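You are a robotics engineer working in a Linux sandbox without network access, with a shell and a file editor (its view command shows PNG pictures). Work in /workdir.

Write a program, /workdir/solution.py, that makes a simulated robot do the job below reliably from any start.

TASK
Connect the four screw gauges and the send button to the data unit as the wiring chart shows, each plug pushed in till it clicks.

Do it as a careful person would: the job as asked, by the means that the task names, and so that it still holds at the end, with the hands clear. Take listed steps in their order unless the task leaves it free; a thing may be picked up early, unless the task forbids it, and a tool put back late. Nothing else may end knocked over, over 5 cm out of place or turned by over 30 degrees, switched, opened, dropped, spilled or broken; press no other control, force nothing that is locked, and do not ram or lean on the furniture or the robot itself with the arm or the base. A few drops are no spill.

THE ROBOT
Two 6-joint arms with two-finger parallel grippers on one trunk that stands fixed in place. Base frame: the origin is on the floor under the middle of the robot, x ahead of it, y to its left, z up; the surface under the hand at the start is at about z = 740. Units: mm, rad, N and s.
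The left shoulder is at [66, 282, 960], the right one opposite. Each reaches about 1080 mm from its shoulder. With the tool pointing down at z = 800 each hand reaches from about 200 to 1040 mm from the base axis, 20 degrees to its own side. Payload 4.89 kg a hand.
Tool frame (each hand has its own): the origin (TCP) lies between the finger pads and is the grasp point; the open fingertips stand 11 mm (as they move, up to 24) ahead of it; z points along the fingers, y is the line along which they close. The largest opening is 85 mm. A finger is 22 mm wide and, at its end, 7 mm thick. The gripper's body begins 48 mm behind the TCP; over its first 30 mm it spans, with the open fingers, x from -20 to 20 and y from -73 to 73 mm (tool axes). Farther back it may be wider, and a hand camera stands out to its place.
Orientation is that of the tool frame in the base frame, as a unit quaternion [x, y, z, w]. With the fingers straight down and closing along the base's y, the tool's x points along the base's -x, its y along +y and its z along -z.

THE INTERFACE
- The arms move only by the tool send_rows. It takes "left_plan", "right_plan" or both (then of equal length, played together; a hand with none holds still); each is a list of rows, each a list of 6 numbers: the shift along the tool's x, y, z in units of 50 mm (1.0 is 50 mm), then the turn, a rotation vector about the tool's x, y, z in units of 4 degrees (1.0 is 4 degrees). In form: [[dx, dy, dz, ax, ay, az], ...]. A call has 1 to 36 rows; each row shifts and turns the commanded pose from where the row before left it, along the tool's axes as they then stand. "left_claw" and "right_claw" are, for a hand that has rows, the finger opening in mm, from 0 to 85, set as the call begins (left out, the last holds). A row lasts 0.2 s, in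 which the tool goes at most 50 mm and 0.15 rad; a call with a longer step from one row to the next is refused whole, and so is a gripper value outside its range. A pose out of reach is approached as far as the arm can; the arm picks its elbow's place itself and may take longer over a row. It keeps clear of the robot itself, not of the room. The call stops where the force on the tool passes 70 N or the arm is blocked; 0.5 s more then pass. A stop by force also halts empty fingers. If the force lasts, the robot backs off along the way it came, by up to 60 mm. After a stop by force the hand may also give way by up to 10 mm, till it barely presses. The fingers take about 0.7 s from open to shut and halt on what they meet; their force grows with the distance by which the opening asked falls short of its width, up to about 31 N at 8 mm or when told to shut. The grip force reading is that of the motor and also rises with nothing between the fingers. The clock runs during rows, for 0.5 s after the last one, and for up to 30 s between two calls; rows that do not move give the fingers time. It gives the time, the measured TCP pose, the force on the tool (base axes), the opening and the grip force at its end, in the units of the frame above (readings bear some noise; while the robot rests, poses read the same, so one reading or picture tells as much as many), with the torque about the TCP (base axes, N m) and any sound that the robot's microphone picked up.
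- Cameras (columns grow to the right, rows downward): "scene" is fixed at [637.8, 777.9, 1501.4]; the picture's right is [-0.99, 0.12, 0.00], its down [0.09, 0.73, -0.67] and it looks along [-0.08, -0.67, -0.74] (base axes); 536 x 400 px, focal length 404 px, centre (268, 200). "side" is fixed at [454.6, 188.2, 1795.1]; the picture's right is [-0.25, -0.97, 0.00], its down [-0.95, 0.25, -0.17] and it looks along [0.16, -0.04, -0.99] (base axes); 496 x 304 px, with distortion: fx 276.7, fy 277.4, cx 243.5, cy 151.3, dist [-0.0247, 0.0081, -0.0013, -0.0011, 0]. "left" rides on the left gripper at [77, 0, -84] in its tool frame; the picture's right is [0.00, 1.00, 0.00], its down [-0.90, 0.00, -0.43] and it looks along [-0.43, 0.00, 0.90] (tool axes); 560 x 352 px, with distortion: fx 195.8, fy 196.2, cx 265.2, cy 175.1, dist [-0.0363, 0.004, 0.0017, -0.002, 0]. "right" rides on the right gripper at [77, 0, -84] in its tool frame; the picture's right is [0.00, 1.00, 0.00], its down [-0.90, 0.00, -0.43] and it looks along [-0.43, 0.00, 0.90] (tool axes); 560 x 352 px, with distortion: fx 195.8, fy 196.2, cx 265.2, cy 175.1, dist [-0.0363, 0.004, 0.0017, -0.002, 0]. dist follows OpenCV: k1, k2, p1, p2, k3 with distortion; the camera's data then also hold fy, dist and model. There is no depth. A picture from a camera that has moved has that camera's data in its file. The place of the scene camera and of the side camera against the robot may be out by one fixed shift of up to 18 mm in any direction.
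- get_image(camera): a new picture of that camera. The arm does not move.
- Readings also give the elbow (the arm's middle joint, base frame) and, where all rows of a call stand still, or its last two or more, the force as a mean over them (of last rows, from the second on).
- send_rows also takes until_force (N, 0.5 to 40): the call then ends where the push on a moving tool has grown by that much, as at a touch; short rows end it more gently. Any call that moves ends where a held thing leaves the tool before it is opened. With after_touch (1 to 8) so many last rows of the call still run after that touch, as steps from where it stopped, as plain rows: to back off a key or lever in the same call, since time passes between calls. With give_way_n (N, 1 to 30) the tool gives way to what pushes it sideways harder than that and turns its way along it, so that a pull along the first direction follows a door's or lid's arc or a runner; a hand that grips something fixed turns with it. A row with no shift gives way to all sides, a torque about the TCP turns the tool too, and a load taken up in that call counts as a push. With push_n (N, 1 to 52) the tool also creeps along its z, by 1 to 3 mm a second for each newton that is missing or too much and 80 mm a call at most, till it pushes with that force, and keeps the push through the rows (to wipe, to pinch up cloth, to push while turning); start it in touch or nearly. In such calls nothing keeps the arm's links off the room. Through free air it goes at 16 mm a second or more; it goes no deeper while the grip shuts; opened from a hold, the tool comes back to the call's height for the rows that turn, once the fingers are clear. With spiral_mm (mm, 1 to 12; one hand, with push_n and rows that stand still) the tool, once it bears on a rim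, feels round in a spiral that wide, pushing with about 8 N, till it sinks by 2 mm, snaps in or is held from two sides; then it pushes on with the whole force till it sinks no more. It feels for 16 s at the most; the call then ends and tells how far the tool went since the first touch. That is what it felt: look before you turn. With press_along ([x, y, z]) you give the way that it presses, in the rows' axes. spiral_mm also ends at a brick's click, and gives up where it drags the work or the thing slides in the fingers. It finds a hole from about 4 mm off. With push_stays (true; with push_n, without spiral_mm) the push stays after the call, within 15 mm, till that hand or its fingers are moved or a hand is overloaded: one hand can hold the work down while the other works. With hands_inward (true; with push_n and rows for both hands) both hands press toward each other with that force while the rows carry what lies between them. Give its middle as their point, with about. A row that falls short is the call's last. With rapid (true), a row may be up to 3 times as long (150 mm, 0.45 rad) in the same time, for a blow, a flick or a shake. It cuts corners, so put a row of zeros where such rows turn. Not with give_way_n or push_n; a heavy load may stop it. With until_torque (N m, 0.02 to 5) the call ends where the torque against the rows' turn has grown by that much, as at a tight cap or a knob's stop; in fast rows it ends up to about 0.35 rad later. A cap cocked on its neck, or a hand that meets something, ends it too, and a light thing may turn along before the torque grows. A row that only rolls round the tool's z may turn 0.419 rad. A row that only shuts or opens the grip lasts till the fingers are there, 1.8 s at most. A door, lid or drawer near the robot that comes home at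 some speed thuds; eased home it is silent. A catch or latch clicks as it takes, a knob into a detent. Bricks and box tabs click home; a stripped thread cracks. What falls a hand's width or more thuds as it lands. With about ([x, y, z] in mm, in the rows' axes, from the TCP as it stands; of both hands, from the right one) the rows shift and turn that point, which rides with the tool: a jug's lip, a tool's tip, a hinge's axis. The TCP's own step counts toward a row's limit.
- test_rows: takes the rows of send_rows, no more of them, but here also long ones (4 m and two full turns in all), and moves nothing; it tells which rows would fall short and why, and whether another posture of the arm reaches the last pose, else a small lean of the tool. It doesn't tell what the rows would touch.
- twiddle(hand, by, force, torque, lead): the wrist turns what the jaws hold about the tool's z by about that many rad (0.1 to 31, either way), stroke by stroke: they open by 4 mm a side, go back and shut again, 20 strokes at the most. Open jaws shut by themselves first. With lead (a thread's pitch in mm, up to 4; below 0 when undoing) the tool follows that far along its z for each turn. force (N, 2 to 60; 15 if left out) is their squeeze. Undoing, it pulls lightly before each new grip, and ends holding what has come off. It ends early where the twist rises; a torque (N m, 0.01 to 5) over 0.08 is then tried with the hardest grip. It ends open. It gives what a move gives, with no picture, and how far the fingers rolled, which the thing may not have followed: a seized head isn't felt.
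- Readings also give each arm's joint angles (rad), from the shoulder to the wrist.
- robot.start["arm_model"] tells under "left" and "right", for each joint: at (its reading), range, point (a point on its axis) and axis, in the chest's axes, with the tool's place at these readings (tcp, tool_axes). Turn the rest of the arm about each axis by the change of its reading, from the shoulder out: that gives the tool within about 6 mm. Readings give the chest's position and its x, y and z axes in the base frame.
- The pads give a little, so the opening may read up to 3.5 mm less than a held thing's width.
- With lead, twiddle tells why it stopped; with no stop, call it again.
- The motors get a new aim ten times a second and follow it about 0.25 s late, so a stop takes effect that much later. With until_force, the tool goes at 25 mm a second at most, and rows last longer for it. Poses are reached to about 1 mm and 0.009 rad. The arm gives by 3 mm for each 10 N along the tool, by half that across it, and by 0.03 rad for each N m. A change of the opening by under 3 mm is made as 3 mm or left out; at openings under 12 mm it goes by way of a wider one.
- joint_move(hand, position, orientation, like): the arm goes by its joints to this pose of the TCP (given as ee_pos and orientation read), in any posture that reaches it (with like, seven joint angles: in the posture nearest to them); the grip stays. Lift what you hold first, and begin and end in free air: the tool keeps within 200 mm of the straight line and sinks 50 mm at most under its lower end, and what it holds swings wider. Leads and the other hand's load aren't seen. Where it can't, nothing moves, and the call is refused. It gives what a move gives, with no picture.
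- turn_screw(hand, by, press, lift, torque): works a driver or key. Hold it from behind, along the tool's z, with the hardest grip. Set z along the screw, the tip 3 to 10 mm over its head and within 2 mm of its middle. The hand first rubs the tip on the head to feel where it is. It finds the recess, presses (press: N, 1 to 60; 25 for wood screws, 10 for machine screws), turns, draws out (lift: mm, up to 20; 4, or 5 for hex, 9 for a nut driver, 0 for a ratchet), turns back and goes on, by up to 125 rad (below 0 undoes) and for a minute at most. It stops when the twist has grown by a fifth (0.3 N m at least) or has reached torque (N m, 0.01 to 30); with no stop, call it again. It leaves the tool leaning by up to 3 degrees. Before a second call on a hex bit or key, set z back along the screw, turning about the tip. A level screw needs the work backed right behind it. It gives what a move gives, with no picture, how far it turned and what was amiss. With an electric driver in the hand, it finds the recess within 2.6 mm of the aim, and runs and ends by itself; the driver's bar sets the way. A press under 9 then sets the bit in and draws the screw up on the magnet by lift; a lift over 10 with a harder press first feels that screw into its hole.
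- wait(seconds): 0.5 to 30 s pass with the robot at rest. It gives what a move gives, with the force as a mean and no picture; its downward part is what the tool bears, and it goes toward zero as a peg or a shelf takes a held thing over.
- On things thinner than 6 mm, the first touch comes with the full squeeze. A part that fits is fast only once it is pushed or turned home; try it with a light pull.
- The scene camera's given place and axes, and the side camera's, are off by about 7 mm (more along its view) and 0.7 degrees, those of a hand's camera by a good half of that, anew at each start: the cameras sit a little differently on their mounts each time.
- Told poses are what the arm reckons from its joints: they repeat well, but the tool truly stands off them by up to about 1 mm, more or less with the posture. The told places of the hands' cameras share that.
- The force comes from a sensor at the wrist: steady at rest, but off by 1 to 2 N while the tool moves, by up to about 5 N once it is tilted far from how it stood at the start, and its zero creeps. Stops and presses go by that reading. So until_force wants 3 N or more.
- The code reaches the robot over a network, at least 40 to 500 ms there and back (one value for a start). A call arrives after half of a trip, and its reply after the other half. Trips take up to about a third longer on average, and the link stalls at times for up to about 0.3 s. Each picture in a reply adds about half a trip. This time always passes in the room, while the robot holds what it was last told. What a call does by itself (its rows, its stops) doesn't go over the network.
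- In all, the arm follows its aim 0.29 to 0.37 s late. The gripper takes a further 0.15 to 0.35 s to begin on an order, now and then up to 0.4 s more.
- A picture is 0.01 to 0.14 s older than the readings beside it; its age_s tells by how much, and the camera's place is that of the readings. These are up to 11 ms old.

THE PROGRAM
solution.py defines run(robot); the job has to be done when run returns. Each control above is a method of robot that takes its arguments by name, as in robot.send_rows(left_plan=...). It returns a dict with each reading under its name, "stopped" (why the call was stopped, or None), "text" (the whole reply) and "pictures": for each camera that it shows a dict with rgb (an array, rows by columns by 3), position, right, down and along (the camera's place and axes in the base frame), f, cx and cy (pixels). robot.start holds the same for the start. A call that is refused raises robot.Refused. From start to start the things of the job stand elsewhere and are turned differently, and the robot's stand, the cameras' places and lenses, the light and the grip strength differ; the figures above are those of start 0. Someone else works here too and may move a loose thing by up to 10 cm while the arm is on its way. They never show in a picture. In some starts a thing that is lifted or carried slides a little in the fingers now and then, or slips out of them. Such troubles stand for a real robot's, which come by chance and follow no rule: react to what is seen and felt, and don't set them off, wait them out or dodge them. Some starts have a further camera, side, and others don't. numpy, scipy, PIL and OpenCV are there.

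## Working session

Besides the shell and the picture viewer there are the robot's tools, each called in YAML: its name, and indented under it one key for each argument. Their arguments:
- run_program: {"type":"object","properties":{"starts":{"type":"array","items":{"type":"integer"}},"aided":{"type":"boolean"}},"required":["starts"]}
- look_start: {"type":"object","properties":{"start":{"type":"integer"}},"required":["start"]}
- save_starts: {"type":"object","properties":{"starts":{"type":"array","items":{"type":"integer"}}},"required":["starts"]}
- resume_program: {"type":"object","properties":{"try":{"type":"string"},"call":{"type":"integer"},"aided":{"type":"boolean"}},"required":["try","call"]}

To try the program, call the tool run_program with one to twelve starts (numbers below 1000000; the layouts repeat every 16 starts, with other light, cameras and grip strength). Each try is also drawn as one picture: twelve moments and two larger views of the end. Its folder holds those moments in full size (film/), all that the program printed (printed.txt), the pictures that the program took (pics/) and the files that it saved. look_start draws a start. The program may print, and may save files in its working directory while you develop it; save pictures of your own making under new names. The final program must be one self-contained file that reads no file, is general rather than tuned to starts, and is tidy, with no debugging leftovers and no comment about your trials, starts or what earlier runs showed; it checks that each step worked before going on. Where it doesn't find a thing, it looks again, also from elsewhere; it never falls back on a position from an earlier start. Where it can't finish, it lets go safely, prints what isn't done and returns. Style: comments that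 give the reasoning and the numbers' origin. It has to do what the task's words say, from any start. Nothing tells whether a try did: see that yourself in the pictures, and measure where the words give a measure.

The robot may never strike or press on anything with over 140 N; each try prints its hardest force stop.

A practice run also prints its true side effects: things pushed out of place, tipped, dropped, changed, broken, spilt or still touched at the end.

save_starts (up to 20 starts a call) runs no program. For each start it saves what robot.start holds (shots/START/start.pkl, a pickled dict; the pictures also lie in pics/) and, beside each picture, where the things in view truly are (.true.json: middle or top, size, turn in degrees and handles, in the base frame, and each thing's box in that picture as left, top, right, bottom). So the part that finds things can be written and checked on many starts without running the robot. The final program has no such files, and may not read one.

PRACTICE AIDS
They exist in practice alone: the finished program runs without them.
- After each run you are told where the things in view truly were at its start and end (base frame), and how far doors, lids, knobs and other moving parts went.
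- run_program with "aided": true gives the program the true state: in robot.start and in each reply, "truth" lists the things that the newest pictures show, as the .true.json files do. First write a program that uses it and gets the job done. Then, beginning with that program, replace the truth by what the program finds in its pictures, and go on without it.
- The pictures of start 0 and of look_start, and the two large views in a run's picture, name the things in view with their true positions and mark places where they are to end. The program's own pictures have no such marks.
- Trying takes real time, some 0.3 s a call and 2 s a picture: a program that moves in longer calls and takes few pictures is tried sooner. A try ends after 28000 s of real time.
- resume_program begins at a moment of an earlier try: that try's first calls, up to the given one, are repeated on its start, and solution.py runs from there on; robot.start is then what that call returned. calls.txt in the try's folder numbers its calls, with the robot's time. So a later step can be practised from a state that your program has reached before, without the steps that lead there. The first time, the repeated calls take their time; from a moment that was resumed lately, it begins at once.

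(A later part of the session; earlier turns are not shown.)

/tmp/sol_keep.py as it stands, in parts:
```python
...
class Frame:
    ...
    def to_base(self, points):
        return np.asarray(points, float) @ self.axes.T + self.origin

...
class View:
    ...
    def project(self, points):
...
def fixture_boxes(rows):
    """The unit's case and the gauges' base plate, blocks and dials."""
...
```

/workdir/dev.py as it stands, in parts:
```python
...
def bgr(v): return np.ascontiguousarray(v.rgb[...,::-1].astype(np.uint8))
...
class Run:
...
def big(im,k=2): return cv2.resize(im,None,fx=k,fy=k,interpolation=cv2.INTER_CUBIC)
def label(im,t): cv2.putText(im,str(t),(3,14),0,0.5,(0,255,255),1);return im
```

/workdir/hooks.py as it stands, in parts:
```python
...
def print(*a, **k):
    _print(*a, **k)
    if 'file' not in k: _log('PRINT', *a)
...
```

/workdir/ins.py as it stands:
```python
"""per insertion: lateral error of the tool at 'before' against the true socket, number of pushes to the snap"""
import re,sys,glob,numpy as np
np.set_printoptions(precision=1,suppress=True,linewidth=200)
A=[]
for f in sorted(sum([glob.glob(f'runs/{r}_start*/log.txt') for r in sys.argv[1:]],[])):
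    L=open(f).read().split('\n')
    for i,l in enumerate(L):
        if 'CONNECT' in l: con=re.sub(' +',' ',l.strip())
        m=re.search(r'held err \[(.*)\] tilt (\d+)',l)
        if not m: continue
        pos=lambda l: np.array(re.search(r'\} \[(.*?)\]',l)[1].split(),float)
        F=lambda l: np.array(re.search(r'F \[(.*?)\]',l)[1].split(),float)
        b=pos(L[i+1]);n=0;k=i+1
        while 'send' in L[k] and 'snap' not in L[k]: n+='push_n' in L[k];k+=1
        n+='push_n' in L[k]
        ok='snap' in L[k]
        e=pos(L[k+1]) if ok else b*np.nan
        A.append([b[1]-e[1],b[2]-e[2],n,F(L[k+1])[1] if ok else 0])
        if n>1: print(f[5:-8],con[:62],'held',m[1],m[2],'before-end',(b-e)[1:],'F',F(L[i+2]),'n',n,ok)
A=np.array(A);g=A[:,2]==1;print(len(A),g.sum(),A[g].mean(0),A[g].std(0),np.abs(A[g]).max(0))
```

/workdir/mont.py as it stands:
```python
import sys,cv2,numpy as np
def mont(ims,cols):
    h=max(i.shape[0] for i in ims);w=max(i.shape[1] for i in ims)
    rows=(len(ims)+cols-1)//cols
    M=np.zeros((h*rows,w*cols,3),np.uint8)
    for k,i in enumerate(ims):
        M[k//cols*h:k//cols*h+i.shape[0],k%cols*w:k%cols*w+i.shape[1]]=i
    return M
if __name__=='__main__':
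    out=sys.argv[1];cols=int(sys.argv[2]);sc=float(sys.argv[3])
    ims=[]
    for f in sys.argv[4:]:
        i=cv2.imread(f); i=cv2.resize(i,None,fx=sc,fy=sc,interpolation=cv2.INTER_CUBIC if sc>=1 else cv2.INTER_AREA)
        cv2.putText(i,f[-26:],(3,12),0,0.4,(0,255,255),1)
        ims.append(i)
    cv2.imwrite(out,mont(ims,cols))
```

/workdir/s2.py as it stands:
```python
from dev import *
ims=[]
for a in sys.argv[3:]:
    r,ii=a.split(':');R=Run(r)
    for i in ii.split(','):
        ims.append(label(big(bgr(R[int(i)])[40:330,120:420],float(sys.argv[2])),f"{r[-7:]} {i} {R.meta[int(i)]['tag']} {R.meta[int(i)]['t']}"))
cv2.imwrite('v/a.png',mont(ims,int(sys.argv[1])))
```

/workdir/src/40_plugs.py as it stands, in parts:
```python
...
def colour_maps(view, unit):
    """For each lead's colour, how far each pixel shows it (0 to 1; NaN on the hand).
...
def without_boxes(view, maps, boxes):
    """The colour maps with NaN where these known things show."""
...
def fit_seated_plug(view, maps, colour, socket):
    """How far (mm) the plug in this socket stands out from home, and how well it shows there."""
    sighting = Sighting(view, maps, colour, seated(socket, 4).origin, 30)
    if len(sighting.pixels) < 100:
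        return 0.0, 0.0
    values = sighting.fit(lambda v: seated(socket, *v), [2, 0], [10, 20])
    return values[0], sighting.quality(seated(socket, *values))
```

run_program:
  starts: [102,118,134,82,98,101,87,95,92,80]
  aided: true

```text
start 102: the program ran to its end; ended at 541 s after 226 calls; force stops 0; side effects: none; picture: runs/028_start102/film.png
truly, at the start (base frame, mm): red lead middle [752.0, 248.0, 743.0]; red plug middle [750.0, 501.0, 748.0], turned -96.0 degrees; red plug middle [760.0, -3.0, 748.0], turned -100.0 degrees; blue lead middle [733.0, 193.0, 744.0]; blue plug middle [709.0, 454.0, 748.0], turned -122.0 degrees; blue plug middle [777.0, -64.0, 748.0], turned -21.0 degrees; yellow lead middle [592.0, 160.0, 743.0]; yellow plug middle [598.0, 354.0, 748.0], turned -110.0 degrees; yellow plug middle [586.0, -34.0, 748.0], turned -39.0 degrees; white lead middle [744.0, 125.0, 744.0]; white plug middle [774.0, 322.0, 748.0], turned 8.0 degrees; white plug middle [707.0, -73.0, 748.0], turned -157.0 degrees; black lead middle [715.0, -261.0, 743.0]; black plug middle [720.0, -159.0, 748.0], turned 74.0 degrees
truly, at the end (base frame, mm): red lead middle [714.0, 180.0, 769.0]; red plug middle [794.0, 380.0, 785.0], turned -89.0 degrees; red plug middle [794.0, -11.0, 785.0], turned -74.0 degrees; blue lead middle [712.0, 110.0, 768.0]; blue plug middle [794.0, 310.0, 785.0], turned -120.0 degrees; blue plug middle [794.0, -99.0, 785.0], turned -45.0 degrees; yellow lead middle [702.0, 132.0, 770.0]; yellow plug middle [794.0, 240.0, 785.0], turned 159.0 degrees; yellow plug middle [794.0, 33.0, 785.0], turned 98.0 degrees; white lead middle [703.0, 55.0, 760.0]; white plug middle [794.0, 170.0, 785.0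], turned -145.0 degrees; white plug middle [794.0, -55.0, 785.0], turned 165.0 degrees; black lead middle [722.0, -207.0, 755.0]; black plug middle [796.0, -143.0, 785.0], turned -90.0 degrees; wiring chart middle [1106.0, -69.0, 908.0], turned -87.0 degrees
All plugs clicked and are seen to sit in their sockets.
t 539.9 pics 64 pushes 20 shifts 2 tries [1, 1, 1, 1, 1, 1, 1, 1, 2] cpu 96

start 118: the program ran to its end; ended at 506 s after 239 calls; force stops 0; side effects: none; picture: runs/028_start118/film.png
truly, at the start (base frame, mm): red lead middle [752.0, 248.0, 743.0]; red plug middle [750.0, 501.0, 748.0], turned -96.0 degrees; red plug middle [760.0, -3.0, 748.0], turned -100.0 degrees; blue lead middle [733.0, 193.0, 744.0]; blue plug middle [709.0, 454.0, 748.0], turned -122.0 degrees; blue plug middle [777.0, -64.0, 748.0], turned -21.0 degrees; yellow lead middle [592.0, 160.0, 743.0]; yellow plug middle [598.0, 354.0, 748.0], turned -110.0 degrees; yellow plug middle [586.0, -34.0, 748.0], turned -39.0 degrees; white lead middle [744.0, 125.0, 744.0]; white plug middle [774.0, 322.0, 748.0], turned 8.0 degrees; white plug middle [707.0, -73.0, 748.0], turned -157.0 degrees; black lead middle [715.0, -261.0, 743.0]; black plug middle [720.0, -159.0, 748.0], turned 74.0 degrees
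truly, at the end (base frame, mm): red lead middle [713.0, 181.0, 768.0]; red plug middle [794.0, 380.0, 785.0], turned -89.0 degrees; red plug middle [794.0, -11.0, 785.0], turned -90.0 degrees; blue lead middle [711.0, 109.0, 768.0]; blue plug middle [794.0, 310.0, 785.0], turned -162.0 degrees; blue plug middle [794.0, -99.0, 785.0], turned -95.0 degrees; yellow lead middle [703.0, 133.0, 768.0]; yellow plug middle [794.0, 240.0, 785.0], turned 144.0 degrees; yellow plug middle [794.0, 33.0, 785.0], turned -131.0 degrees; white lead middle [704.0, 55.0, 760.0]; white plug middle [794.0, 170.0, 785.0], turned 144.0 degrees; white plug middle [794.0, -55.0, 785.0], turned -77.0 degrees; black lead middle [722.0, -207.0, 755.0]; black plug middle [796.0, -143.0, 785.0], turned 97.0 degrees; wiring chart middle [1106.0, -69.0, 908.0], turned -87.0 degrees
All plugs clicked and are seen to sit in their sockets.
t 505.6 pics 66 pushes 22 shifts 2 tries [1, 1, 1, 1, 1, 1, 2, 1, 2] cpu 97

start 134: the program ran to its end; ended at 596 s after 264 calls; force stops 0; side effects: none; picture: runs/028_start134/film.png
truly, at the start (base frame, mm): red lead middle [752.0, 248.0, 743.0]; red plug middle [750.0, 501.0, 748.0], turned -96.0 degrees; red plug middle [760.0, -3.0, 748.0], turned -100.0 degrees; blue lead middle [733.0, 193.0, 744.0]; blue plug middle [709.0, 454.0, 748.0], turned -122.0 degrees; blue plug middle [777.0, -64.0, 748.0], turned -21.0 degrees; yellow lead middle [592.0, 160.0, 743.0]; yellow plug middle [598.0, 354.0, 748.0], turned -110.0 degrees; yellow plug middle [586.0, -34.0, 748.0], turned -39.0 degrees; white lead middle [744.0, 125.0, 744.0]; white plug middle [774.0, 322.0, 748.0], turned 8.0 degrees; white plug middle [707.0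, -73.0, 748.0], turned -157.0 degrees; black lead middle [715.0, -261.0, 743.0]; black plug middle [720.0, -159.0, 748.0], turned 74.0 degrees
truly, at the end (base frame, mm): red lead middle [718.0, 190.0, 769.0]; red plug middle [794.0, 380.0, 785.0], turned -90.0 degrees; red plug middle [794.0, -11.0, 785.0], turned -90.0 degrees; blue lead middle [714.0, 102.0, 769.0]; blue plug middle [794.0, 310.0, 785.0], turned -28.0 degrees; blue plug middle [794.0, -99.0, 785.0], turned 141.0 degrees; yellow lead middle [702.0, 133.0, 770.0]; yellow plug middle [794.0, 240.0, 785.0], turned 140.0 degrees; yellow plug middle [794.0, 33.0, 785.0], turned 63.0 degrees; white lead middle [703.0, 57.0, 761.0]; white plug middle [794.0, 170.0, 785.0], turned 42.0 degrees; white plug middle [794.0, -55.0, 785.0], turned 17.0 degrees; black lead middle [722.0, -207.0, 755.0]; black plug middle [796.0, -143.0, 785.0], turned -119.0 degrees; wiring chart middle [1106.0, -69.0, 908.0], turned -87.0 degrees
Trying again, as the red plug did not click.
All plugs clicked and are seen to sit in their sockets.
t 595.4 pics 68 pushes 30 shifts 2 tries [2, 1, 1, 1, 1, 2, 1, 1, 1] cpu 107

start 82: the program ran to its end; ended at 455 s after 201 calls; force stops 0; side effects: none; picture: runs/028_start82/film.png
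truly, at the start (base frame, mm): red lead middle [629.0, 330.0, 743.0]; red plug middle [615.0, 584.0, 748.0], turned -88.0 degrees; red plug middle [644.0, 77.0, 748.0], turned -77.0 degrees; blue lead middle [661.0, 205.0, 743.0]; blue plug middle [640.0, 468.0, 748.0], turned -67.0 degrees; blue plug middle [681.0, -57.0, 748.0], turned -77.0 degrees; yellow lead middle [478.0, 283.0, 743.0]; yellow plug middle [467.0, 476.0, 748.0], turned -105.0 degrees; yellow plug middle [490.0, 90.0, 748.0], turned -34.0 degrees; white lead middle [600.0, 288.0, 743.0]; white plug middle [594.0, 491.0, 748.0], turned -77.0 degrees; white plug middle [606.0, 84.0, 748.0], turned -81.0 degrees; black lead middle [609.0, -172.0, 743.0]; black plug middle [593.0, -71.0, 748.0], turned 86.0 degrees
truly, at the end (base frame, mm): red lead middle [616.0, 284.0, 762.0]; red plug middle [694.0, 480.0, 785.0], turned 91.0 degrees; red plug middle [694.0, 89.0, 785.0], turned 2.0 degrees; blue lead middle [617.0, 205.0, 758.0]; blue plug middle [694.0, 410.0, 785.0], turned 89.0 degrees; blue plug middle [694.0, 1.0, 785.0], turned -35.0 degrees; yellow lead middle [604.0, 233.0, 766.0]; yellow plug middle [694.0, 340.0, 785.0], turned 110.0 degrees; yellow plug middle [694.0, 133.0, 785.0], turned 2.0 degrees; white lead middle [601.0, 154.0, 762.0]; white plug middle [694.0, 270.0, 785.0], turned 94.0 degrees; white plug middle [694.0, 45.0, 785.0], turned 12.0 degrees; black lead middle [621.0, -106.0, 757.0]; black plug middle [696.0, -43.0, 785.0], turned -114.0 degrees; wiring chart middle [972.0, 2.0, 908.0], turned -87.0 degrees
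All plugs clicked and are seen to sit in their sockets.
t 454.0 pics 59 pushes 18 shifts 1 tries [1, 1, 1, 1, 1, 1, 1, 1, 1] cpu 55

start 98: the program ran to its end; ended at 486 s after 201 calls; force stops 0; side effects: none; picture: runs/028_start98/film.png
truly, at the start (base frame, mm): red lead middle [629.0, 330.0, 743.0]; red plug middle [615.0, 584.0, 748.0], turned -88.0 degrees; red plug middle [644.0, 77.0, 748.0], turned -77.0 degrees; blue lead middle [661.0, 205.0, 743.0]; blue plug middle [640.0, 468.0, 748.0], turned -67.0 degrees; blue plug middle [681.0, -57.0, 748.0], turned -77.0 degrees; yellow lead middle [478.0, 283.0, 743.0]; yellow plug middle [467.0, 476.0, 748.0], turned -105.0 degrees; yellow plug middle [490.0, 90.0, 748.0], turned -34.0 degrees; white lead middle [600.0, 288.0, 743.0]; white plug middle [594.0, 491.0, 748.0], turned -77.0 degrees; white plug middle [606.0, 84.0, 748.0], turned -81.0 degrees; black lead middle [609.0, -172.0, 743.0]; black plug middle [593.0, -71.0, 748.0], turned 86.0 degrees
truly, at the end (base frame, mm): red lead middle [618.0, 284.0, 760.0]; red plug middle [694.0, 480.0, 785.0], turned 81.0 degrees; red plug middle [694.0, 89.0, 785.0], turned 159.0 degrees; blue lead middle [616.0, 205.0, 758.0]; blue plug middle [694.0, 410.0, 785.0], turned 92.0 degrees; blue plug middle [694.0, 1.0, 785.0], turned -157.0 degrees; yellow lead middle [604.0, 233.0, 766.0]; yellow plug middle [694.0, 340.0, 785.0], turned 116.0 degrees; yellow plug middle [694.0, 133.0, 785.0], turned 47.0 degrees; white lead middle [601.0, 155.0, 762.0]; white plug middle [694.0, 270.0, 785.0], turned 68.0 degrees; white plug middle [694.0, 45.0, 785.0], turned -16.0 degrees; black lead middle [621.0, -106.0, 758.0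]; black plug middle [696.0, -43.0, 785.0], turned 170.0 degrees; wiring chart middle [972.0, 2.0, 908.0], turned -87.0 degrees
All plugs clicked and are seen to sit in their sockets.
t 484.8 pics 59 pushes 18 shifts 1 tries [1, 1, 1, 1, 1, 1, 1, 1, 1] cpu 48

start 101: the program ran to its end; ended at 531 s after 227 calls; force stops 0; side effects: none; picture: runs/028_start101/film.png
truly, at the start (base frame, mm): red lead middle [806.0, 182.0, 743.0]; red plug middle [751.0, 429.0, 748.0], turned -77.0 degrees; red plug middle [860.0, -66.0, 748.0], turned -72.0 degrees; blue lead middle [862.0, 119.0, 743.0]; blue plug middle [879.0, 381.0, 748.0], turned -82.0 degrees; blue plug middle [843.0, -143.0, 748.0], turned -95.0 degrees; yellow lead middle [673.0, 29.0, 743.0]; yellow plug middle [657.0, 222.0, 748.0], turned -103.0 degrees; yellow plug middle [688.0, -164.0, 748.0], turned -32.0 degrees; white lead middle [867.0, 37.0, 744.0]; white plug middle [854.0, 241.0, 748.0], turned -80.0 degrees; white plug middle [883.0, -166.0, 748.0], turned -88.0 degrees; black lead middle [814.0, -342.0, 743.0]; black plug middle [786.0, -255.0, 748.0], turned 52.0 degrees
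truly, at the end (base frame, mm): red lead middle [817.0, 137.0, 762.0]; red plug middle [894.0, 330.0, 785.0], turned 142.0 degrees; red plug middle [894.0, -61.0, 785.0], turned 85.0 degrees; blue lead middle [817.0, 55.0, 759.0]; blue plug middle [894.0, 260.0, 785.0], turned -170.0 degrees; blue plug middle [894.0, -149.0, 785.0], turned 80.0 degrees; yellow lead middle [803.0, 83.0, 767.0]; yellow plug middle [894.0, 190.0, 785.0], turned 100.0 degrees; yellow plug middle [894.0, -17.0, 785.0], turned 14.0 degrees; white lead middle [801.0, 4.0, 762.0]; white plug middle [894.0, 120.0, 785.0], turned 86.0 degrees; white plug middle [894.0, -105.0, 785.0], turned 53.0 degrees; black lead middle [820.0, -255.0, 762.0]; black plug middle [896.0, -193.0, 785.0], turned 162.0 degrees; wiring chart middle [1170.0, -96.0, 908.0], turned -107.0 degrees
All plugs clicked and are seen to sit in their sockets.
t 530.7 pics 64 pushes 20 shifts 2 tries [1, 2, 1, 1, 1, 1, 1, 1, 1] cpu 107

start 87: the program ran to its end; ended at 454 s after 216 calls; force stops 0; side effects: none; picture: runs/028_start87/film.png
truly, at the start (base frame, mm): red lead middle [477.0, 191.0, 743.0]; red plug middle [466.0, 444.0, 748.0], turned -88.0 degrees; red plug middle [488.0, -63.0, 748.0], turned -78.0 degrees; blue lead middle [645.0, 297.0, 744.0]; blue plug middle [593.0, 551.0, 748.0], turned -130.0 degrees; blue plug middle [681.0, 40.0, 748.0], turned -10.0 degrees; yellow lead middle [516.0, 270.0, 743.0]; yellow plug middle [507.0, 463.0, 748.0], turned -106.0 degrees; yellow plug middle [524.0, 76.0, 748.0], turned -34.0 degrees; white lead middle [639.0, 157.0, 744.0]; white plug middle [610.0, 357.0, 748.0], turned 2.0 degrees; white plug middle [678.0, -41.0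, 748.0], turned -153.0 degrees; black lead middle [601.0, -162.0, 743.0]; black plug middle [580.0, -57.0, 748.0], turned 92.0 degrees
truly, at the end (base frame, mm): red lead middle [613.0, 284.0, 770.0]; red plug middle [694.0, 480.0, 785.0], turned 62.0 degrees; red plug middle [694.0, 89.0, 785.0], turned 91.0 degrees; blue lead middle [623.0, 209.0, 767.0]; blue plug middle [694.0, 410.0, 785.0], turned 143.0 degrees; blue plug middle [694.0, 1.0, 785.0], turned 105.0 degrees; yellow lead middle [604.0, 232.0, 764.0]; yellow plug middle [694.0, 340.0, 785.0], turned 167.0 degrees; yellow plug middle [694.0, 133.0, 785.0], turned -102.0 degrees; white lead middle [610.0, 138.0, 765.0]; white plug middle [694.0, 269.0, 785.0], turned -75.0 degrees; white plug middle [694.0, 45.0, 785.0], turned -173.0 degrees; black lead middle [621.0, -107.0, 758.0]; black plug middle [696.0, -43.0, 785.0], turned 92.0 degrees; wiring chart middle [987.0, 65.0, 908.0], turned -86.0 degrees
All plugs clicked and are seen to sit in their sockets.
t 453.4 pics 62 pushes 18 shifts 2 tries [1, 1, 1, 1, 1, 1, 1, 1, 1] cpu 68

start 95: the program ran to its end; ended at 523 s after 240 calls; force stops 0; side effects: none; picture: runs/028_start95/film.png
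truly, at the start (base frame, mm): red lead middle [703.0, 395.0, 743.0]; red plug middle [700.0, 649.0, 748.0], turned -90.0 degrees; red plug middle [706.0, 142.0, 748.0], turned -80.0 degrees; blue lead middle [725.0, 282.0, 743.0]; blue plug middle [735.0, 545.0, 748.0], turned -74.0 degrees; blue plug middle [714.0, 18.0, 748.0], turned -84.0 degrees; yellow lead middle [597.0, 369.0, 743.0]; yellow plug middle [584.0, 562.0, 748.0], turned -104.0 degrees; yellow plug middle [609.0, 176.0, 748.0], turned -33.0 degrees; white lead middle [596.0, 191.0, 743.0]; white plug middle [627.0, 393.0, 748.0], turned -88.0 degrees; white plug middle [565.0, -10.0, 748.0], turned -91.0 degrees; black lead middle [649.0, -126.0, 743.0]; black plug middle [606.0, -30.0, 748.0], turned 100.0 degrees; wiring chart middle [993.0, -82.0, 908.0], turned -106.0 degrees
truly, at the end (base frame, mm): red lead middle [670.0, 334.0, 758.0]; red plug middle [744.0, 530.0, 785.0], turned 119.0 degrees; red plug middle [744.0, 139.0, 785.0], turned 85.0 degrees; blue lead middle [665.0, 255.0, 761.0]; blue plug middle [744.0, 460.0, 785.0], turned -102.0 degrees; blue plug middle [744.0, 51.0, 785.0], turned 178.0 degrees; yellow lead middle [654.0, 283.0, 764.0]; yellow plug middle [744.0, 390.0, 785.0], turned 122.0 degrees; yellow plug middle [744.0, 183.0, 785.0], turned 36.0 degrees; white lead middle [650.0, 204.0, 765.0]; white plug middle [744.0, 320.0, 785.0], turned -87.0 degrees; white plug middle [744.0, 95.0, 785.0], turned -9.0 degrees; black lead middle [670.0, -56.0, 759.0]; black plug middle [746.0, 7.0, 785.0], turned -87.0 degrees; wiring chart middle [993.0, -82.0, 908.0], turned -106.0 degrees
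All plugs clicked and are seen to sit in their sockets.
t 521.8 pics 66 pushes 22 shifts 2 tries [1, 1, 1, 1, 1, 1, 1, 1, 3] cpu 74

start 92: the program ran to its end; ended at 485 s after 217 calls; force stops 0; side effects: none; picture: runs/028_start92/film.png
truly, at the start (base frame, mm): red lead middle [572.0, 104.0, 743.0]; red plug middle [568.0, 358.0, 748.0], turned 93.0 degrees; red plug middle [544.0, -147.0, 748.0], turned 65.0 degrees; blue lead middle [628.0, -7.0, 743.0]; blue plug middle [689.0, 250.0, 748.0], turned -89.0 degrees; blue plug middle [565.0, -263.0, 748.0], turned -97.0 degrees; yellow lead middle [607.0, 184.0, 743.0]; yellow plug middle [650.0, 373.0, 748.0], turned 80.0 degrees; yellow plug middle [560.0, -5.0, 748.0], turned 85.0 degrees; white lead middle [717.0, 53.0, 743.0]; white plug middle [733.0, 256.0, 748.0], turned -83.0 degrees; white plug middle [701.0, -150.0, 748.0], turned -87.0 degrees; black lead middle [648.0, -307.0, 743.0]; black plug middle [625.0, -200.0, 748.0], turned 95.0 degrees
truly, at the end (base frame, mm): red lead middle [665.0, 133.0, 763.0]; red plug middle [743.0, 329.0, 785.0], turned -155.0 degrees; red plug middle [744.0, -61.0, 785.0], turned 98.0 degrees; blue lead middle [665.0, 51.0, 763.0]; blue plug middle [743.0, 259.0, 785.0], turned -157.0 degrees; blue plug middle [744.0, -149.0, 785.0], turned -48.0 degrees; yellow lead middle [664.0, 85.0, 765.0]; yellow plug middle [743.0, 190.0, 786.0], turned -140.0 degrees; yellow plug middle [744.0, -17.0, 785.0], turned 50.0 degrees; white lead middle [656.0, -2.0, 761.0]; white plug middle [743.0, 120.0, 786.0], turned 166.0 degrees; white plug middle [744.0, -105.0, 785.0], turned 20.0 degrees; black lead middle [671.0, -257.0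, 758.0]; black plug middle [746.0, -193.0, 785.0], turned 154.0 degrees; wiring chart middle [998.0, -314.0, 908.0], turned -89.0 degrees
All plugs clicked and are seen to sit in their sockets.
t 484.6 pics 59 pushes 23 shifts 1 tries [1, 1, 1, 1, 1, 1, 1, 1, 1] cpu 51

start 80: the program ran to its end; ended at 431 s after 225 calls; force stops 0; side effects: none; picture: runs/028_start80/film.png
truly, at the start (base frame, mm): red lead middle [544.0, 222.0, 743.0]; red plug middle [550.0, 476.0, 748.0], turned -92.0 degrees; red plug middle [539.0, -31.0, 748.0], turned -81.0 degrees; blue lead middle [632.0, 216.0, 743.0]; blue plug middle [631.0, 480.0, 748.0], turned -71.0 degrees; blue plug middle [633.0, -48.0, 748.0], turned -81.0 degrees; yellow lead middle [484.0, 170.0, 743.0]; yellow plug middle [494.0, 364.0, 748.0], turned -111.0 degrees; yellow plug middle [474.0, -23.0, 748.0], turned -40.0 degrees; white lead middle [667.0, 130.0, 743.0]; white plug middle [649.0, 333.0, 748.0], turned -74.0 degrees; white plug middle [684.0, -73.0, 748.0], turned -78.0 degrees; black lead middle [611.0, -237.0, 743.0]; black plug middle [586.0, -147.0, 748.0], turned 62.0 degrees; wiring chart middle [940.0, -89.0, 908.0], turned -105.0 degrees
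truly, at the end (base frame, mm): red lead middle [614.0, 234.0, 767.0]; red plug middle [694.0, 430.0, 785.0], turned -73.0 degrees; red plug middle [694.0, 39.0, 785.0], turned 37.0 degrees; blue lead middle [617.0, 155.0, 759.0]; blue plug middle [694.0, 360.0, 785.0], turned -151.0 degrees; blue plug middle [694.0, -49.0, 785.0], turned 2.0 degrees; yellow lead middle [603.0, 182.0, 767.0]; yellow plug middle [694.0, 290.0, 785.0], turned 165.0 degrees; yellow plug middle [694.0, 83.0, 785.0], turned -18.0 degrees; white lead middle [602.0, 104.0, 761.0]; white plug middle [694.0, 220.0, 785.0], turned -165.0 degrees; white plug middle [694.0, -5.0, 785.0], turned 86.0 degrees; black lead middle [620.0, -155.0, 761.0]; black plug middle [696.0, -93.0, 785.0], turned -109.0 degrees; wiring chart middle [940.0, -89.0, 908.0], turned -105.0 degrees
All plugs clicked and are seen to sit in their sockets.
t 430.8 pics 63 pushes 22 shifts 1 tries [1, 1, 1, 1, 1, 1, 1, 1, 3] cpu 44
```

```bash
cd /workdir && python3 ins.py 028; grep -h "BRUSH" runs/028*/log.txt; for s in 95 80; do grep -E "SURVEY|PUSH AGAIN" runs/028_start$s/log.txt | grep -oE "blau:[^ ]*|PUSH AGAIN.{14}" | tr '\n' ' '; echo; done; awk '/CONNECT red.*gauges/{f=1} f{print; n++} n>42{exit}' runs/028_start134/log.txt | cut -c1-210
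```

```text
028_start134 208.2 CONNECT red(-129,55,-88 q0.89) unit 1 (20, 0.0, -3.0, 0. held  -6.5   0.8 -16.2 101 before-end [nan nan] F [-20.1  -1.9   1. ] n 10 False
028_start92 126.1 CONNECT white(-72,413,81 q0.84) gauges 3 (20, 0.0, -3.0, held  0.3 -0.1  0.1 90 before-end [ 1.8 -0.7] F [-17.6  -1.9   0.6] n 2 True
028_start92 211.7 CONNECT blue(-67,355,76 q0.87) gauges 1 (20, 0.0, -3.0,  held  0.8  0.2 -0.1 90 before-end [-0.1 -1.4] F [-17.3  -0.7   2.6] n 2 True
028_start92 254.8 CONNECT yellow(-110,479,76 q0.91) gauges 2 (20, 0.0, -3. held -1.5 -0.7  0.1 90 before-end [ 0.9 -0.5] F [-10.1  -2.9  -0.3] n 3 True
028_start92 356.2 CONNECT red(-192,464,92 q0.90) gauges 0 (20, 0.0, -3.0,  held -0.7 -0.7 -0.2 90 before-end [ 1.8 -1.5] F [-9.6 -4.1  1.7] n 2 True
91 86 [-0.1 -0.5  1.  -1.4] [0.7 0.6 0.  2.8] [1.7 1.9 1.  7.5]
 488.3    BRUSH [0. 0. 0.]
blau:-5.6/63 blau:-4.8/63 blau:-6.2/64 blau:-4.5/64 PUSH AGAIN black plug in blau:-5.2/63 blau:-5.0/64 blau:-4.5/63 blau:-2.0/64 PUSH AGAIN black plug in blau:-4.9/63 blau:-5.0/63 blau:-5.8/65 
blau:-4.9/67 blau:-1.6/66 PUSH AGAIN black plug in blau:-4.0/67 blau:-0.9/66 PUSH AGAIN black plug in blau:-0.9/68 blau:-3.4/67 blau:-1.1/66 blau:-1.4/67 blau:-2.2/66 blau:-3.8/67 
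 135.7 CONNECT red(-73,556,91 q0.89) gauges 0 (20, 0.0, -3.0, 0.0)
 142.9    look 26 left hover
 142.9    close red(-72,555,91 q0.93) err [-0.5 -1.5  0.5] tilt 90 over 0
 144.5      send left 2 {} [737.4 483.1 790.4] F [ 0.5 -0.3  0.5] w 24.8 g 0.1   
 147.6      send left 12 {'until_force': 4} [737.4 489.8 767.7] F [-0.2 -0.6  0.1] w 24.8 g 0.1   
 149.2      send left 3 {'left_claw': 19} [737.4 489.8 767.8] F [ 0.  -0.5 -0.1] w 18.9 g 0.1   
 150.6      send left 3 {'left_claw': 16} [737.5 489.8 767.9] F [ 0.1 -0.5  0.2] w 16.1 g 0.0   
 152.3      send left 3 {'left_claw': 0} [737.4 489.7 767.9] F [ 0.2 -0.6  0.2] w 16.1 g 36.6   
 159.7      send left 33 {'until_force': 6.0} [741.9 378.4 834.7] F [-0.4  0.2 -0.4] w 16.1 g 37.3   
 159.7    look 27 left held
 159.7    held err [-1.4 -0.5  0.3] tilt 90
 162.9      send left 11 {'until_force': 6.0} [765.6 379.5 805.6] F [-0.5  0.8 -0.6] w 16.1 g 37.2   
 165.7      send left 10 {'push_n': 20.0} [784.1 379.4 805.1] F [-16.5   0.2   0.3] w 16.1 g 37.1 HEARD snap  
 167.1      send left 3 {'push_n': 20.0} [784.1 379.5 805.1] F [-21.    1.    2.4] w 16.1 g 37.2   
 169.2      send left 3 {'left_claw': 25.0} [784.9 379.5 804.4] F [-0.2  0.3 -0.4] w 24.8 g 0.1   
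 170.8      send left 4 {} [769.3 379.5 861.9] F [ 0.4  0.2 -0.7] w 24.8 g 0.0   
 172.6    look 28 left survey
 172.6    look 29 right survey
 172.6 SURVEY yellow(-224,20,-92 q0.93) yellow(-212,409,89 q0.91) blue(-152,-12,-97 q0.90) red(-130,55,-88 q0.89) blue(-102,512,89 q0.88) white(-110,-23,-83 q0.84) white(-82,385,89 q0.83) black(-91,-105,93 q0.8
 172.6    order 1.9 blau:0.1 redu:0.6 whiu:0.0 whig:0.5 blug:0.0 bluu:0.0 yelg:0.0 yelu:0.0
 172.6 CONNECT black(-91,-105,93 q0.82) unit 4 (20, 0.0, -3.0, 0.0)
 179.8    look 30 right hover
 179.8    close black(-90,-109,92 q0.81) err [-1.  -5.2  0.5] tilt 90 over 0
 181.5      send right 2 {} [ 719.6 -182.2  791.1] F [ 0.6 -0.8 -0.6] w 24.8 g 0.0   
 184.8      send right 13 {'until_force': 4} [ 719.7 -173.9  767.6] F [ 0.7 -0.8 -0.3] w 24.8 g 0.0   
 186.6      send right 3 {'right_claw': 19} [ 719.7 -174.   767.6] F [ 0.4 -0.9 -0.3] w 18.9 g 0.0   
 187.9      send right 3 {'right_claw': 16} [ 719.7 -174.   767.6] F [ 0.6 -0.6 -0.1] w 16.1 g 1.1   
 189.8      send right 3 {'right_claw': 0} [ 719.7 -174.   767.6] F [ 0.6 -0.8 -0.2] w 16.1 g 41.6   
 195.8      send right 26 {'until_force': 6.0} [ 742.9 -143.3  834.6] F [-0.6 -0.4 -0.5] w 16.1 g 41.5   
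 195.8    look 31 right held
 195.8    held err [-6.3 -0.4  0.5] tilt 90
 198.8      send right 10 {'until_force': 6.0} [ 763.2 -142.6  804.4] F [-0.7  0.  -0.6] w 16.1 g 41.1   
 201.5      send right 10 {'push_n': 20.0} [ 780.5 -142.7  805.1] F [-9.4 -1.3  2.3] w 16.1 g 41.8 HEARD snap  
 202.9      send right 3 {'push_n': 20.0} [ 780.7 -142.7  805.3] F [-18.7  -2.9   2.5] w 16.1 g 41.4   
 204.9      send right 3 {'right_claw': 25.0} [ 780.6 -142.8  805.3] F [-1.   0.  -0.1] w 24.8 g 0.0   
 206.4      send right 4 {} [ 766.  -142.3  861.3] F [-0.2  0.  -0.8] w 24.8 g 0.0   
 208.2    look 32 left survey
 208.2    look 33 right survey
 208.2 SURVEY yellow(-223,20,-92 q0.93) yellow(-212,409,89 q0.93) blue(-152,-12,-97 q0.90) red(-129,55,-88 q0.89) blue(-102,512,89 q0.89) white(-110,-22,-83 q0.84) white(-82,384,88 q0.82) || redg:0.1/89 blau:-1
 208.2    order 2.2 redu:0.8 whiu:0.0 whig:0.9 blug:0.0 bluu:0.0 yelg:0.0 yelu:0.0
 208.2 CONNECT red(-129,55,-88 q0.89) unit 1 (20, 0.0, -3.0, 0.0)
 242.1    look 34 right hover
 242.1    close red(-130,53,-87 q0.87) err [-1.2  0.3 -1.5] tilt 90 over 0
```

```bash
cd /workdir && awk '$1>242 && $1<340' runs/028_start134/log.txt | cut -c1-190 | grep -v "push_n"; python3 s2.py 4 1.5 028_start134:33,34,35,37; python3 - <<'E'
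from dev import *
ims=[]
for r in ('028_start95','028_start80'):
    R=Run(r);l=[l for l in R.links if l.colour=='black'][0]
    I=[i for i,m in enumerate(R.meta) if m['tag']=='survey' and m['hand']=='right' and m['home'][-1]][:4]
    for i in I:
        v=R[i];m=colour_maps(v,R.U);u=np.round(v.project(l.socket.to_base([-15,0,0]))).astype(int)
        a=bgr(v)[u[1]-25:u[1]+25,u[0]-18:u[0]+18];b=cv2.cvtColor((np.nan_to_num(m['black'])[u[1]-25:u[1]+25,u[0]-18:u[0]+18]*255).astype(np.uint8),8)
        ims+=[label(big(a,5),'%.1f %.2f'%fit_seated_plug(v,m,'black',l.socket)),big(b,5)]
cv2.imwrite('v/b.png',mont(ims,8))
E
```

```text
 242.1    look 34 right hover
 242.1    close red(-130,53,-87 q0.87) err [-1.2  0.3 -1.5] tilt 90 over 0
 243.6      send right 2 {} [677.7  16.7 790.1] F [ 0.2  0.1 -0.2] w 25.5 g 0.2   
 246.8      send right 12 {'until_force': 4} [678.6   8.8 768.9] F [-0.4  0.   2.1] w 25.5 g 0.1   
 248.6      send right 3 {'right_claw': 19} [679.1   8.9 769. ] F [0.5 0.3 3.1] w 19.6 g 1.2   
 249.9      send right 3 {'right_claw': 16} [678.6   8.9 769.1] F [0.1 1.1 2.5] w 17.5 g 7.2   
 251.7      send right 3 {'right_claw': 0} [678.8   9.  768.8] F [0.6 0.  2.2] w 16.1 g 42.0   
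 258.6      send right 31 {'until_force': 6.0} [742.9 -11.2 835.1] F [-1.   0.  -0.6] w 16.1 g 41.4   
 258.6    look 35 right held
 258.6    held err [ -6.5   0.8 -16.2] tilt 101
 261.7      send right 10 {'until_force': 6.0} [766.3 -11.6 805. ] F [-0.9  0.2 -0.8] w 16.1 g 41.4   
 266.0      send right 4 {} [764.  -11.7 804.8] F [ 0.   0.5 -0.9] w 16.1 g 41.8   
 266.9      send right 1 {'until_force': 6.0} [765.4 -10.9 805.9] F [-0.4  0.4 -0.9] w 16.1 g 41.7   
 287.4      send right 2 {} [769.8 -11.1 809.2] F [-14.6   1.3  -1. ] w 15.7 g 41.7   
 290.3      send right 3 {} [770.  -11.1 814.1] F [-26.9   0.4   1.2] w 15.7 g 41.9   
 293.3      send right 3 {} [770.1 -12.2 807. ] F [-6.6  0.9 -1.5] w 15.7 g 41.5   
 296.4      send right 4 {} [772.  -11.3 814.1] F [-33.4  -3.6  -1.5] w 16.1 g 42.2   
 299.5      send right 4 {} [771.5 -13.1 805.4] F [-0.2  0.5 -0.6] w 16.1 g 42.0   
 302.8      send right 5 {} [778.  -12.4 812.1] F [-33.8  -1.6  -8.1] w 15.7 g 41.3   
 306.1      send right 5 {} [775.6 -13.5 802.7] F [-0.4  0.8 -0.5] w 15.7 g 41.4   
 309.7      send right 6 {} [766.3 -13.5 802.5] F [-0.3  0.5 -0.5] w 15.7 g 41.9   
 309.7 PUT DOWN
 311.1      send right 3 {'until_force': 6.0} [756.6 -13.6 806.5] F [-0.1  0.1 -0.7] w 15.7 g 41.6   
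 314.4      send right 13 {'until_force': 4} [757.3 -13.2 769.6] F [-0.5  0.  -0.3] w 15.7 g 42.3   
 316.0      send right 3 {'right_claw': 25.0} [757.3 -13.2 769.6] F [-0.4  0.  -0.6] w 25.2 g 0.0   
 317.7      send right 5 {} [737.1 -12.9 825.8] F [-0.3 -0.2 -0.8] w 25.2 g 0.1   
 317.7 PRINT Trying again, as the red plug did not click.
 319.7    look 36 left survey
 319.7    look 37 right survey
 319.7 SURVEY yellow(-223,21,-92 q0.93) yellow(-212,409,89 q0.92) blue(-148,-13,-89 q0.90) blue(-102,512,87 q0.88) red(-28,35,-30 q0.88) white(-111,-22,-81 q0.84) white(-82,384,87 q0.83) || 
 319.7    order 1.2 whig:0.2 redu:0.2 blug:0.3 whiu:0.1 bluu:0.0 yelg:0.0 yelu:0.0
 319.7 CONNECT white(-82,384,87 q0.83) gauges 3 (20, 0.0, -3.0, 0.0)
 325.7    look 38 left hover
 325.7    close white(-82,385,87 q0.89) err [-0.2  0.2  0.5] tilt 90 over 0
 327.3      send left 2 {} [725.2 312.1 790.3] F [-1.1 -1.3 -1.3] w 24.8 g 0.1   
 330.4      send left 12 {'until_force': 4} [727.5 319.8 768.1] F [-0.2 -0.4 -0.5] w 24.8 g 0.1   
 332.2      send left 3 {'left_claw': 19} [727.6 319.7 768.2] F [-0.2 -0.7 -0.7] w 18.9 g 0.0   
 333.6      send left 3 {'left_claw': 16} [727.6 319.7 768.2] F [-0.3 -1.2 -0.4] w 16.1 g 0.9   
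 335.5      send left 3 {'left_claw': 0} [727.6 319.7 768.2] F [-0.4 -0.6 -0.3] w 16.1 g 37.0   
```

View /workdir/v/a.png

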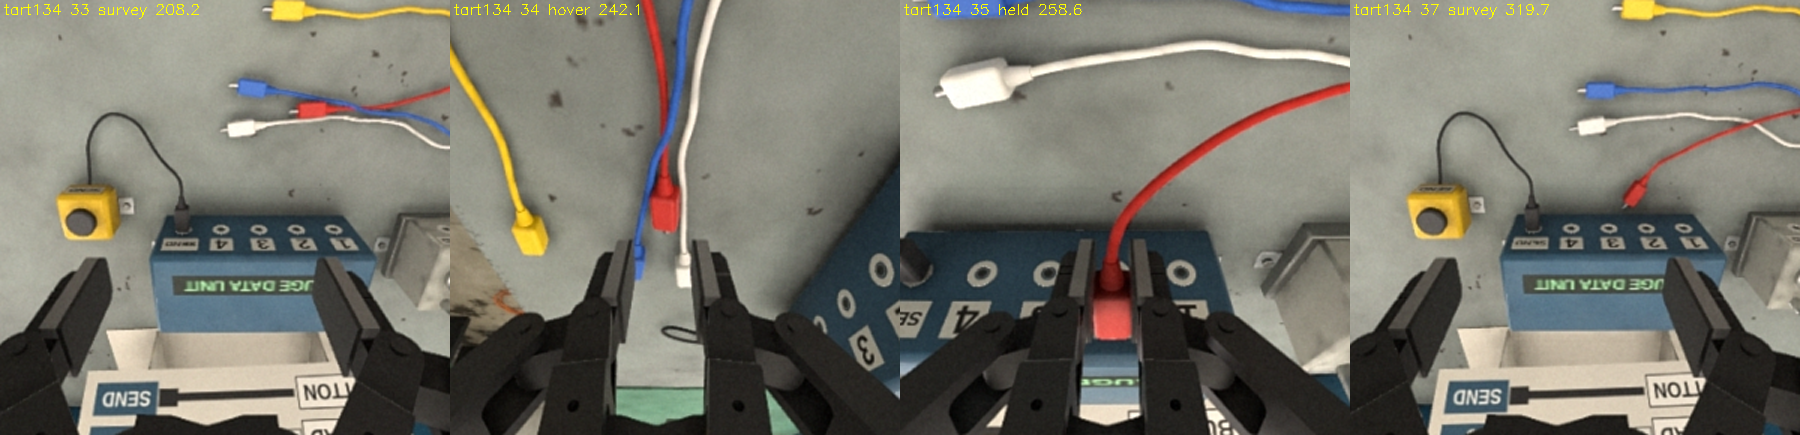

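View /workdir/v/b.png

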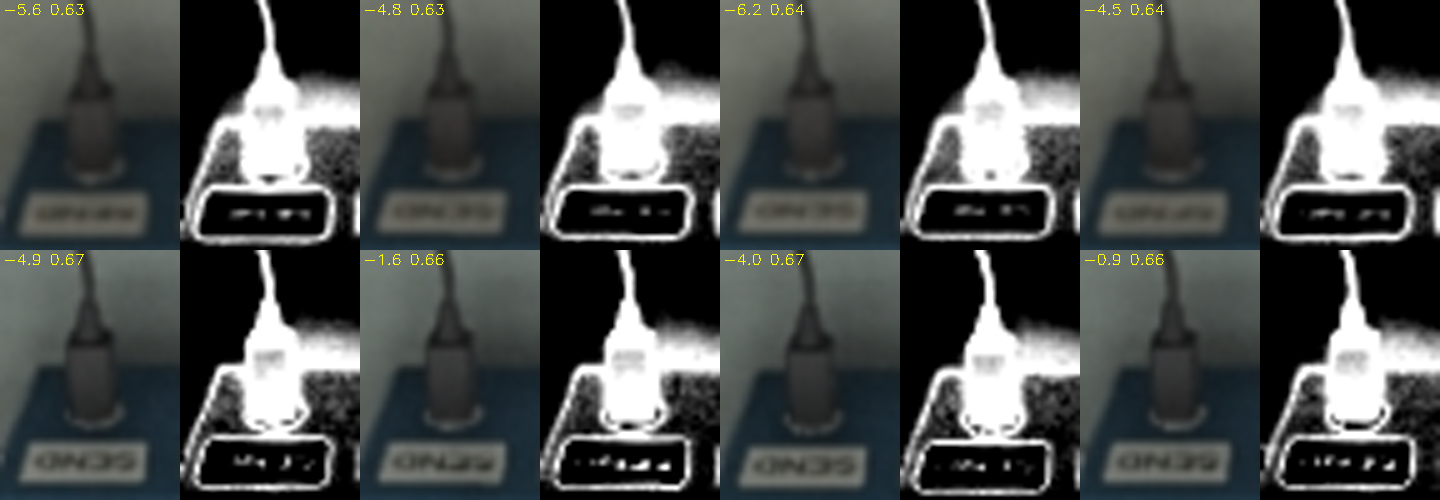

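```bash
cd /workdir && python3 - <<'E'
import glob,re,numpy as np
for f in sorted(glob.glob('runs/02[5-9]*/log.txt')):
    L=open(f).read().split('\n');w=[]
    for i,l in enumerate(L):
        if ' CONNECT' in l or ' SHIFT' in l: col=l.split()[2];g=l[l.rfind('('):][:14];w=[]
        m=re.search(r"_claw': 16}.* w ([\d.]+) g ([\d.]+)",l)
        if m: w.append((float(m[1]),float(m[2])))
        m=re.search(r'held err \[(.*)\] tilt (\d+)',l)
        if m and w and max(w)[0]>16.55 and '025' not in f: print(f[5:18],col[:6],g,w,m[1],m[2])
E
cat > t_black.py <<'E'
from dev import *
import collections
S=collections.defaultdict(list)
for f in sorted(glob.glob('runs/02[168]*/views.pkl')):
    R=Run(f.split('/')[1]);l=[l for l in R.links if l.colour=='black'][0];k=R.links.index(l)
    I=[i for i,m in enumerate(R.meta) if m['tag']=='survey' and m['hand']=='right']
    a=[];e=[]
    for i in [i for i in I if R.meta[i]['home'][k]][:4]:
        v=R[i];m=colour_maps(v,R.U);m2=without_boxes(v,m,fixture_boxes(R.rows))
        a.append(np.r_[fit_seated_plug(v,m,'black',l.socket),fit_seated_plug(v,m2,'black',l.socket)])
    v=R[I[0]];m=colour_maps(v,R.U);m2=without_boxes(v,m,fixture_boxes(R.rows))
    a=np.array(a);print(f[5:18],a[:,0].round(1),a[:,1].min().round(2),'|',a[:,2].round(1),a[:,3].min().round(2),'| empty',np.r_[fit_seated_plug(v,m,'black',l.socket),fit_seated_plug(v,m2,'black',l.socket)])
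E
python3 t_black.py
```

```text
026_start66/l red(-1 (20, 0.0, -3.0 [(17.6, 4.8)] -18.9   1.2  -2.2 91
026_start66/l red(-1 (20, -10, -3.0 [(20.4, 20.6), (16.8, 6.8)]  7.6  0.  -5.6 108
026_start68/l blue(- (20, 10, -3.0, [(22.4, 1.3), (16.8, 1.6)] -1.9  2.1  1.4 90
026_start85/l white( (20, 0.0, -3.0 [(16.7, 3.4)] -1.1 -0.9  0.8 90
026_start86/l red(-7 (20, -10, -3.0 [(20.3, 1.9), (16.9, 0.2)] -1.1 -1.1  0.6 91
026_start86/l red(-1 (20, 0.0, -3.0 [(17.2, 6.2)] -6.1 -0.2 -0.3 90
027_start86/l white( (20, 10, -3.0, [(17.2, 2.3)] -0.7  0.5  1.3 90
028_start101/ red(-5 (20, 5, -3.0,  [(17.2, 2.7)] -3.4  0.2 -0.2 90
028_start102/ red(-1 (20, 0.0, -3.0 [(17.6, 9.7)] -10.3  -0.4   0.3 90
028_start118/ red(-1 (20, 0.0, -3.0 [(17.6, 3.4)] -5.4 -0.7 -0.  93
028_start134/ red(-1 (20, 0.0, -3.0 [(17.5, 7.2)]  -6.5   0.8 -16.2 101
028_start134/ blue(- (20, 0.0, -3.0 [(16.8, 0.5)] -0.2  0.2  0.8 90
028_start82/l red(-1 (20, 0.0, -3.0 [(16.8, 1.2)]  0.3 -0.1  0.  90
028_start82/l blue(- (20, -5, -3.0, [(16.8, 2.4)] -1.1 -0.7  0.7 90
028_start98/l red(-1 (20, 0.0, -3.0 [(17.2, 3.3)] -8.3 -0.2  0.6 93
021_start49/v [-0.9 -0.7 -1.8 -0.8] 0.68 | [2.  1.8 1.3 1.8] 0.51 | empty [-10.75   0.34 -21.82   0.  ]
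021_start50/v [-3.4 -4.5 -2.1 -2.9] 0.64 | [1.9 2.2 1.8 2.2] 0.53 | empty [ 3.47  0.41 -0.85  0.23]
021_start51/v [-5.  -5.4 -1.1 -3.7] 0.64 | [1.5 1.6 2.5 1.7] 0.5 | empty [ -8.33   0.34 -19.84   0.  ]
021_start52/v [-0.5 -0.8 -0.7 -0.8] 0.68 | [2.  1.6 1.9 2.2] 0.48 | empty [-11.23   0.36 -22.01   0.  ]
021_start54/v [-4.  -5.1 -5.9 -5.6] 0.69 | [-0.   0.1  0.4  0.5] 0.49 | empty [ -9.8    0.33 -21.22   0.  ]
021_start56/v [-5.3 -5.4 -5.7 -5.9] 0.64 | [1.5 1.6 1.3 1.3] 0.56 | empty [ -9.74   0.36 -23.03   0.  ]
021_start58/v [-1.4 -0.7 -1.1 -1.2] 0.67 | [1.7 1.8 2.5 2.1] 0.52 | empty [ -9.6    0.38 -20.7    0.  ]
021_start59/v [-1.6 -0.8 -1.2 -1.5] 0.65 | [2.1 2.8 2.4 2.8] 0.59 | empty [ -9.95   0.4  -20.72   0.  ]
021_start61/v [-0.8 -1.1 -1.6] 0.66 | [1.9 2.  2.1] 0.5 | empty [ -9.4    0.4  -19.42   0.  ]
021_start62/v [-2.8 -1.5 -1.3 -0.9] 0.67 | [1.8 2.1 2.1 1.7] 0.58 | empty [ -9.27   0.37 -20.98   0.  ]
026_start66/v [-1.2 -1.8 -0.8 -1.4] 0.7 | [1.4 1.2 1.9 1.4] 0.61 | empty [ 2.09  0.35 -3.35  0.28]
026_start68/v [-0.2 -0.4 -0.8 -0.8] 0.63 | [1.8 1.5 1.6 1.4] 0.62 | empty [ -8.81   0.41 -23.27   0.  ]
026_start69/v [-1.9 -2.3 -5.9 -2.1] 0.64 | [1.1 1.4 1.1 1.9] 0.63 | empty [ -8.81   0.41 -18.83   0.  ]
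026_start70/v [-1.6 -1.4 -3.3 -1.8] 0.65 | [1.4 1.4 1.2 1.2] 0.63 | empty [ -7.77   0.38 -20.31   0.  ]
026_start71/v [-1.8 -1.8 -1.2 -1.8] 0.68 | [1.6 1.4 2.  2. ] 0.66 | empty [ 1.85  0.41 -4.13  0.27]
026_start73/v [-0.5 -0.7 -0.7 -0.3] 0.65 | [2.5 1.5 2.3 2.5] 0.67 | empty [ -9.81   0.41 -20.82   0.  ]
026_start76/v [-3.9 -1.1 -2.1 -1.5] 0.68 | [1.5 1.4 1.7 1.6] 0.64 | empty [ -8.26   0.34 -22.69   0.  ]
026_start79/v [-0.4 -0.5 -0.5  0.1] 0.74 | [1.3 1.9 1.9 2.4] 0.61 | empty [ -2.59   0.28 -19.23   0.  ]
026_start85/v [-0.8 -0.7 -0.8 -1.3] 0.68 | [2.5 2.3 1.9 1.7] 0.62 | empty [ -7.55   0.41 -18.48   0.  ]
026_start86/v [-5.4 -5.8 -5.9 -5. ] 0.65 | [1.3 0.8 1.2 1.3] 0.58 | empty [ -8.42   0.34 -22.95   0.  ]
028_start101/ [-0.4 -0.2 -0.7 -0.9] 0.66 | [2.  1.4 1.1 2. ] 0.58 | empty [ -6.51   0.44 -17.76   0.  ]
028_start102/ [-1.5 -0.3 -0.9 -1. ] 0.65 | [1.3 2.  1.3 1.5] 0.64 | empty [ -8.87   0.38 -21.46   0.  ]
028_start118/ [-6.1 -2.7 -6.1 -6.1] 0.64 | [0.6 1.3 1.  1.2] 0.57 | empty [ -7.97   0.37 -22.03   0.  ]
028_start134/ [-1.6 -1.9 -2.  -5.9] 0.63 | [1.5 1.  1.4 1.6] 0.58 | empty [ -8.7    0.44 -21.84   0.  ]
028_start80/v [-4.9 -1.6 -4.  -0.9] 0.66 | [1.4 1.3 1.1 1.4] 0.58 | empty [-6.99  0.41 -7.74  0.16]
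028_start82/v [-0.6 -1.  -0.7 -0.6] 0.69 | [1.8 1.  1.1 1.6] 0.63 | empty [ 0.71  0.4  -2.17  0.33]
028_start87/v [-1.5 -1.8 -0.7 -0.9] 0.66 | [2.  1.6 2.3 2.1] 0.67 | empty [ 2.    0.38 -3.96  0.23]
028_start92/v [-1.8 -3.5 -1.5 -0.8] 0.63 | [0.4 0.7 0.6 1.1] 0.54 | empty [ -8.51   0.42 -22.6    0.  ]
028_start95/v [-5.6 -4.8 -6.2 -4.5] 0.63 | [1.4 1.4 1.2 1.7] 0.69 | empty [ -7.95   0.39 -22.27   0.  ]
028_start98/v [-0.4 -0.7 -0.8 -0.1] 0.73 | [1.5 0.7 1.3 1.6] 0.63 | empty [ 1.16  0.34 -4.35  0.27]
```

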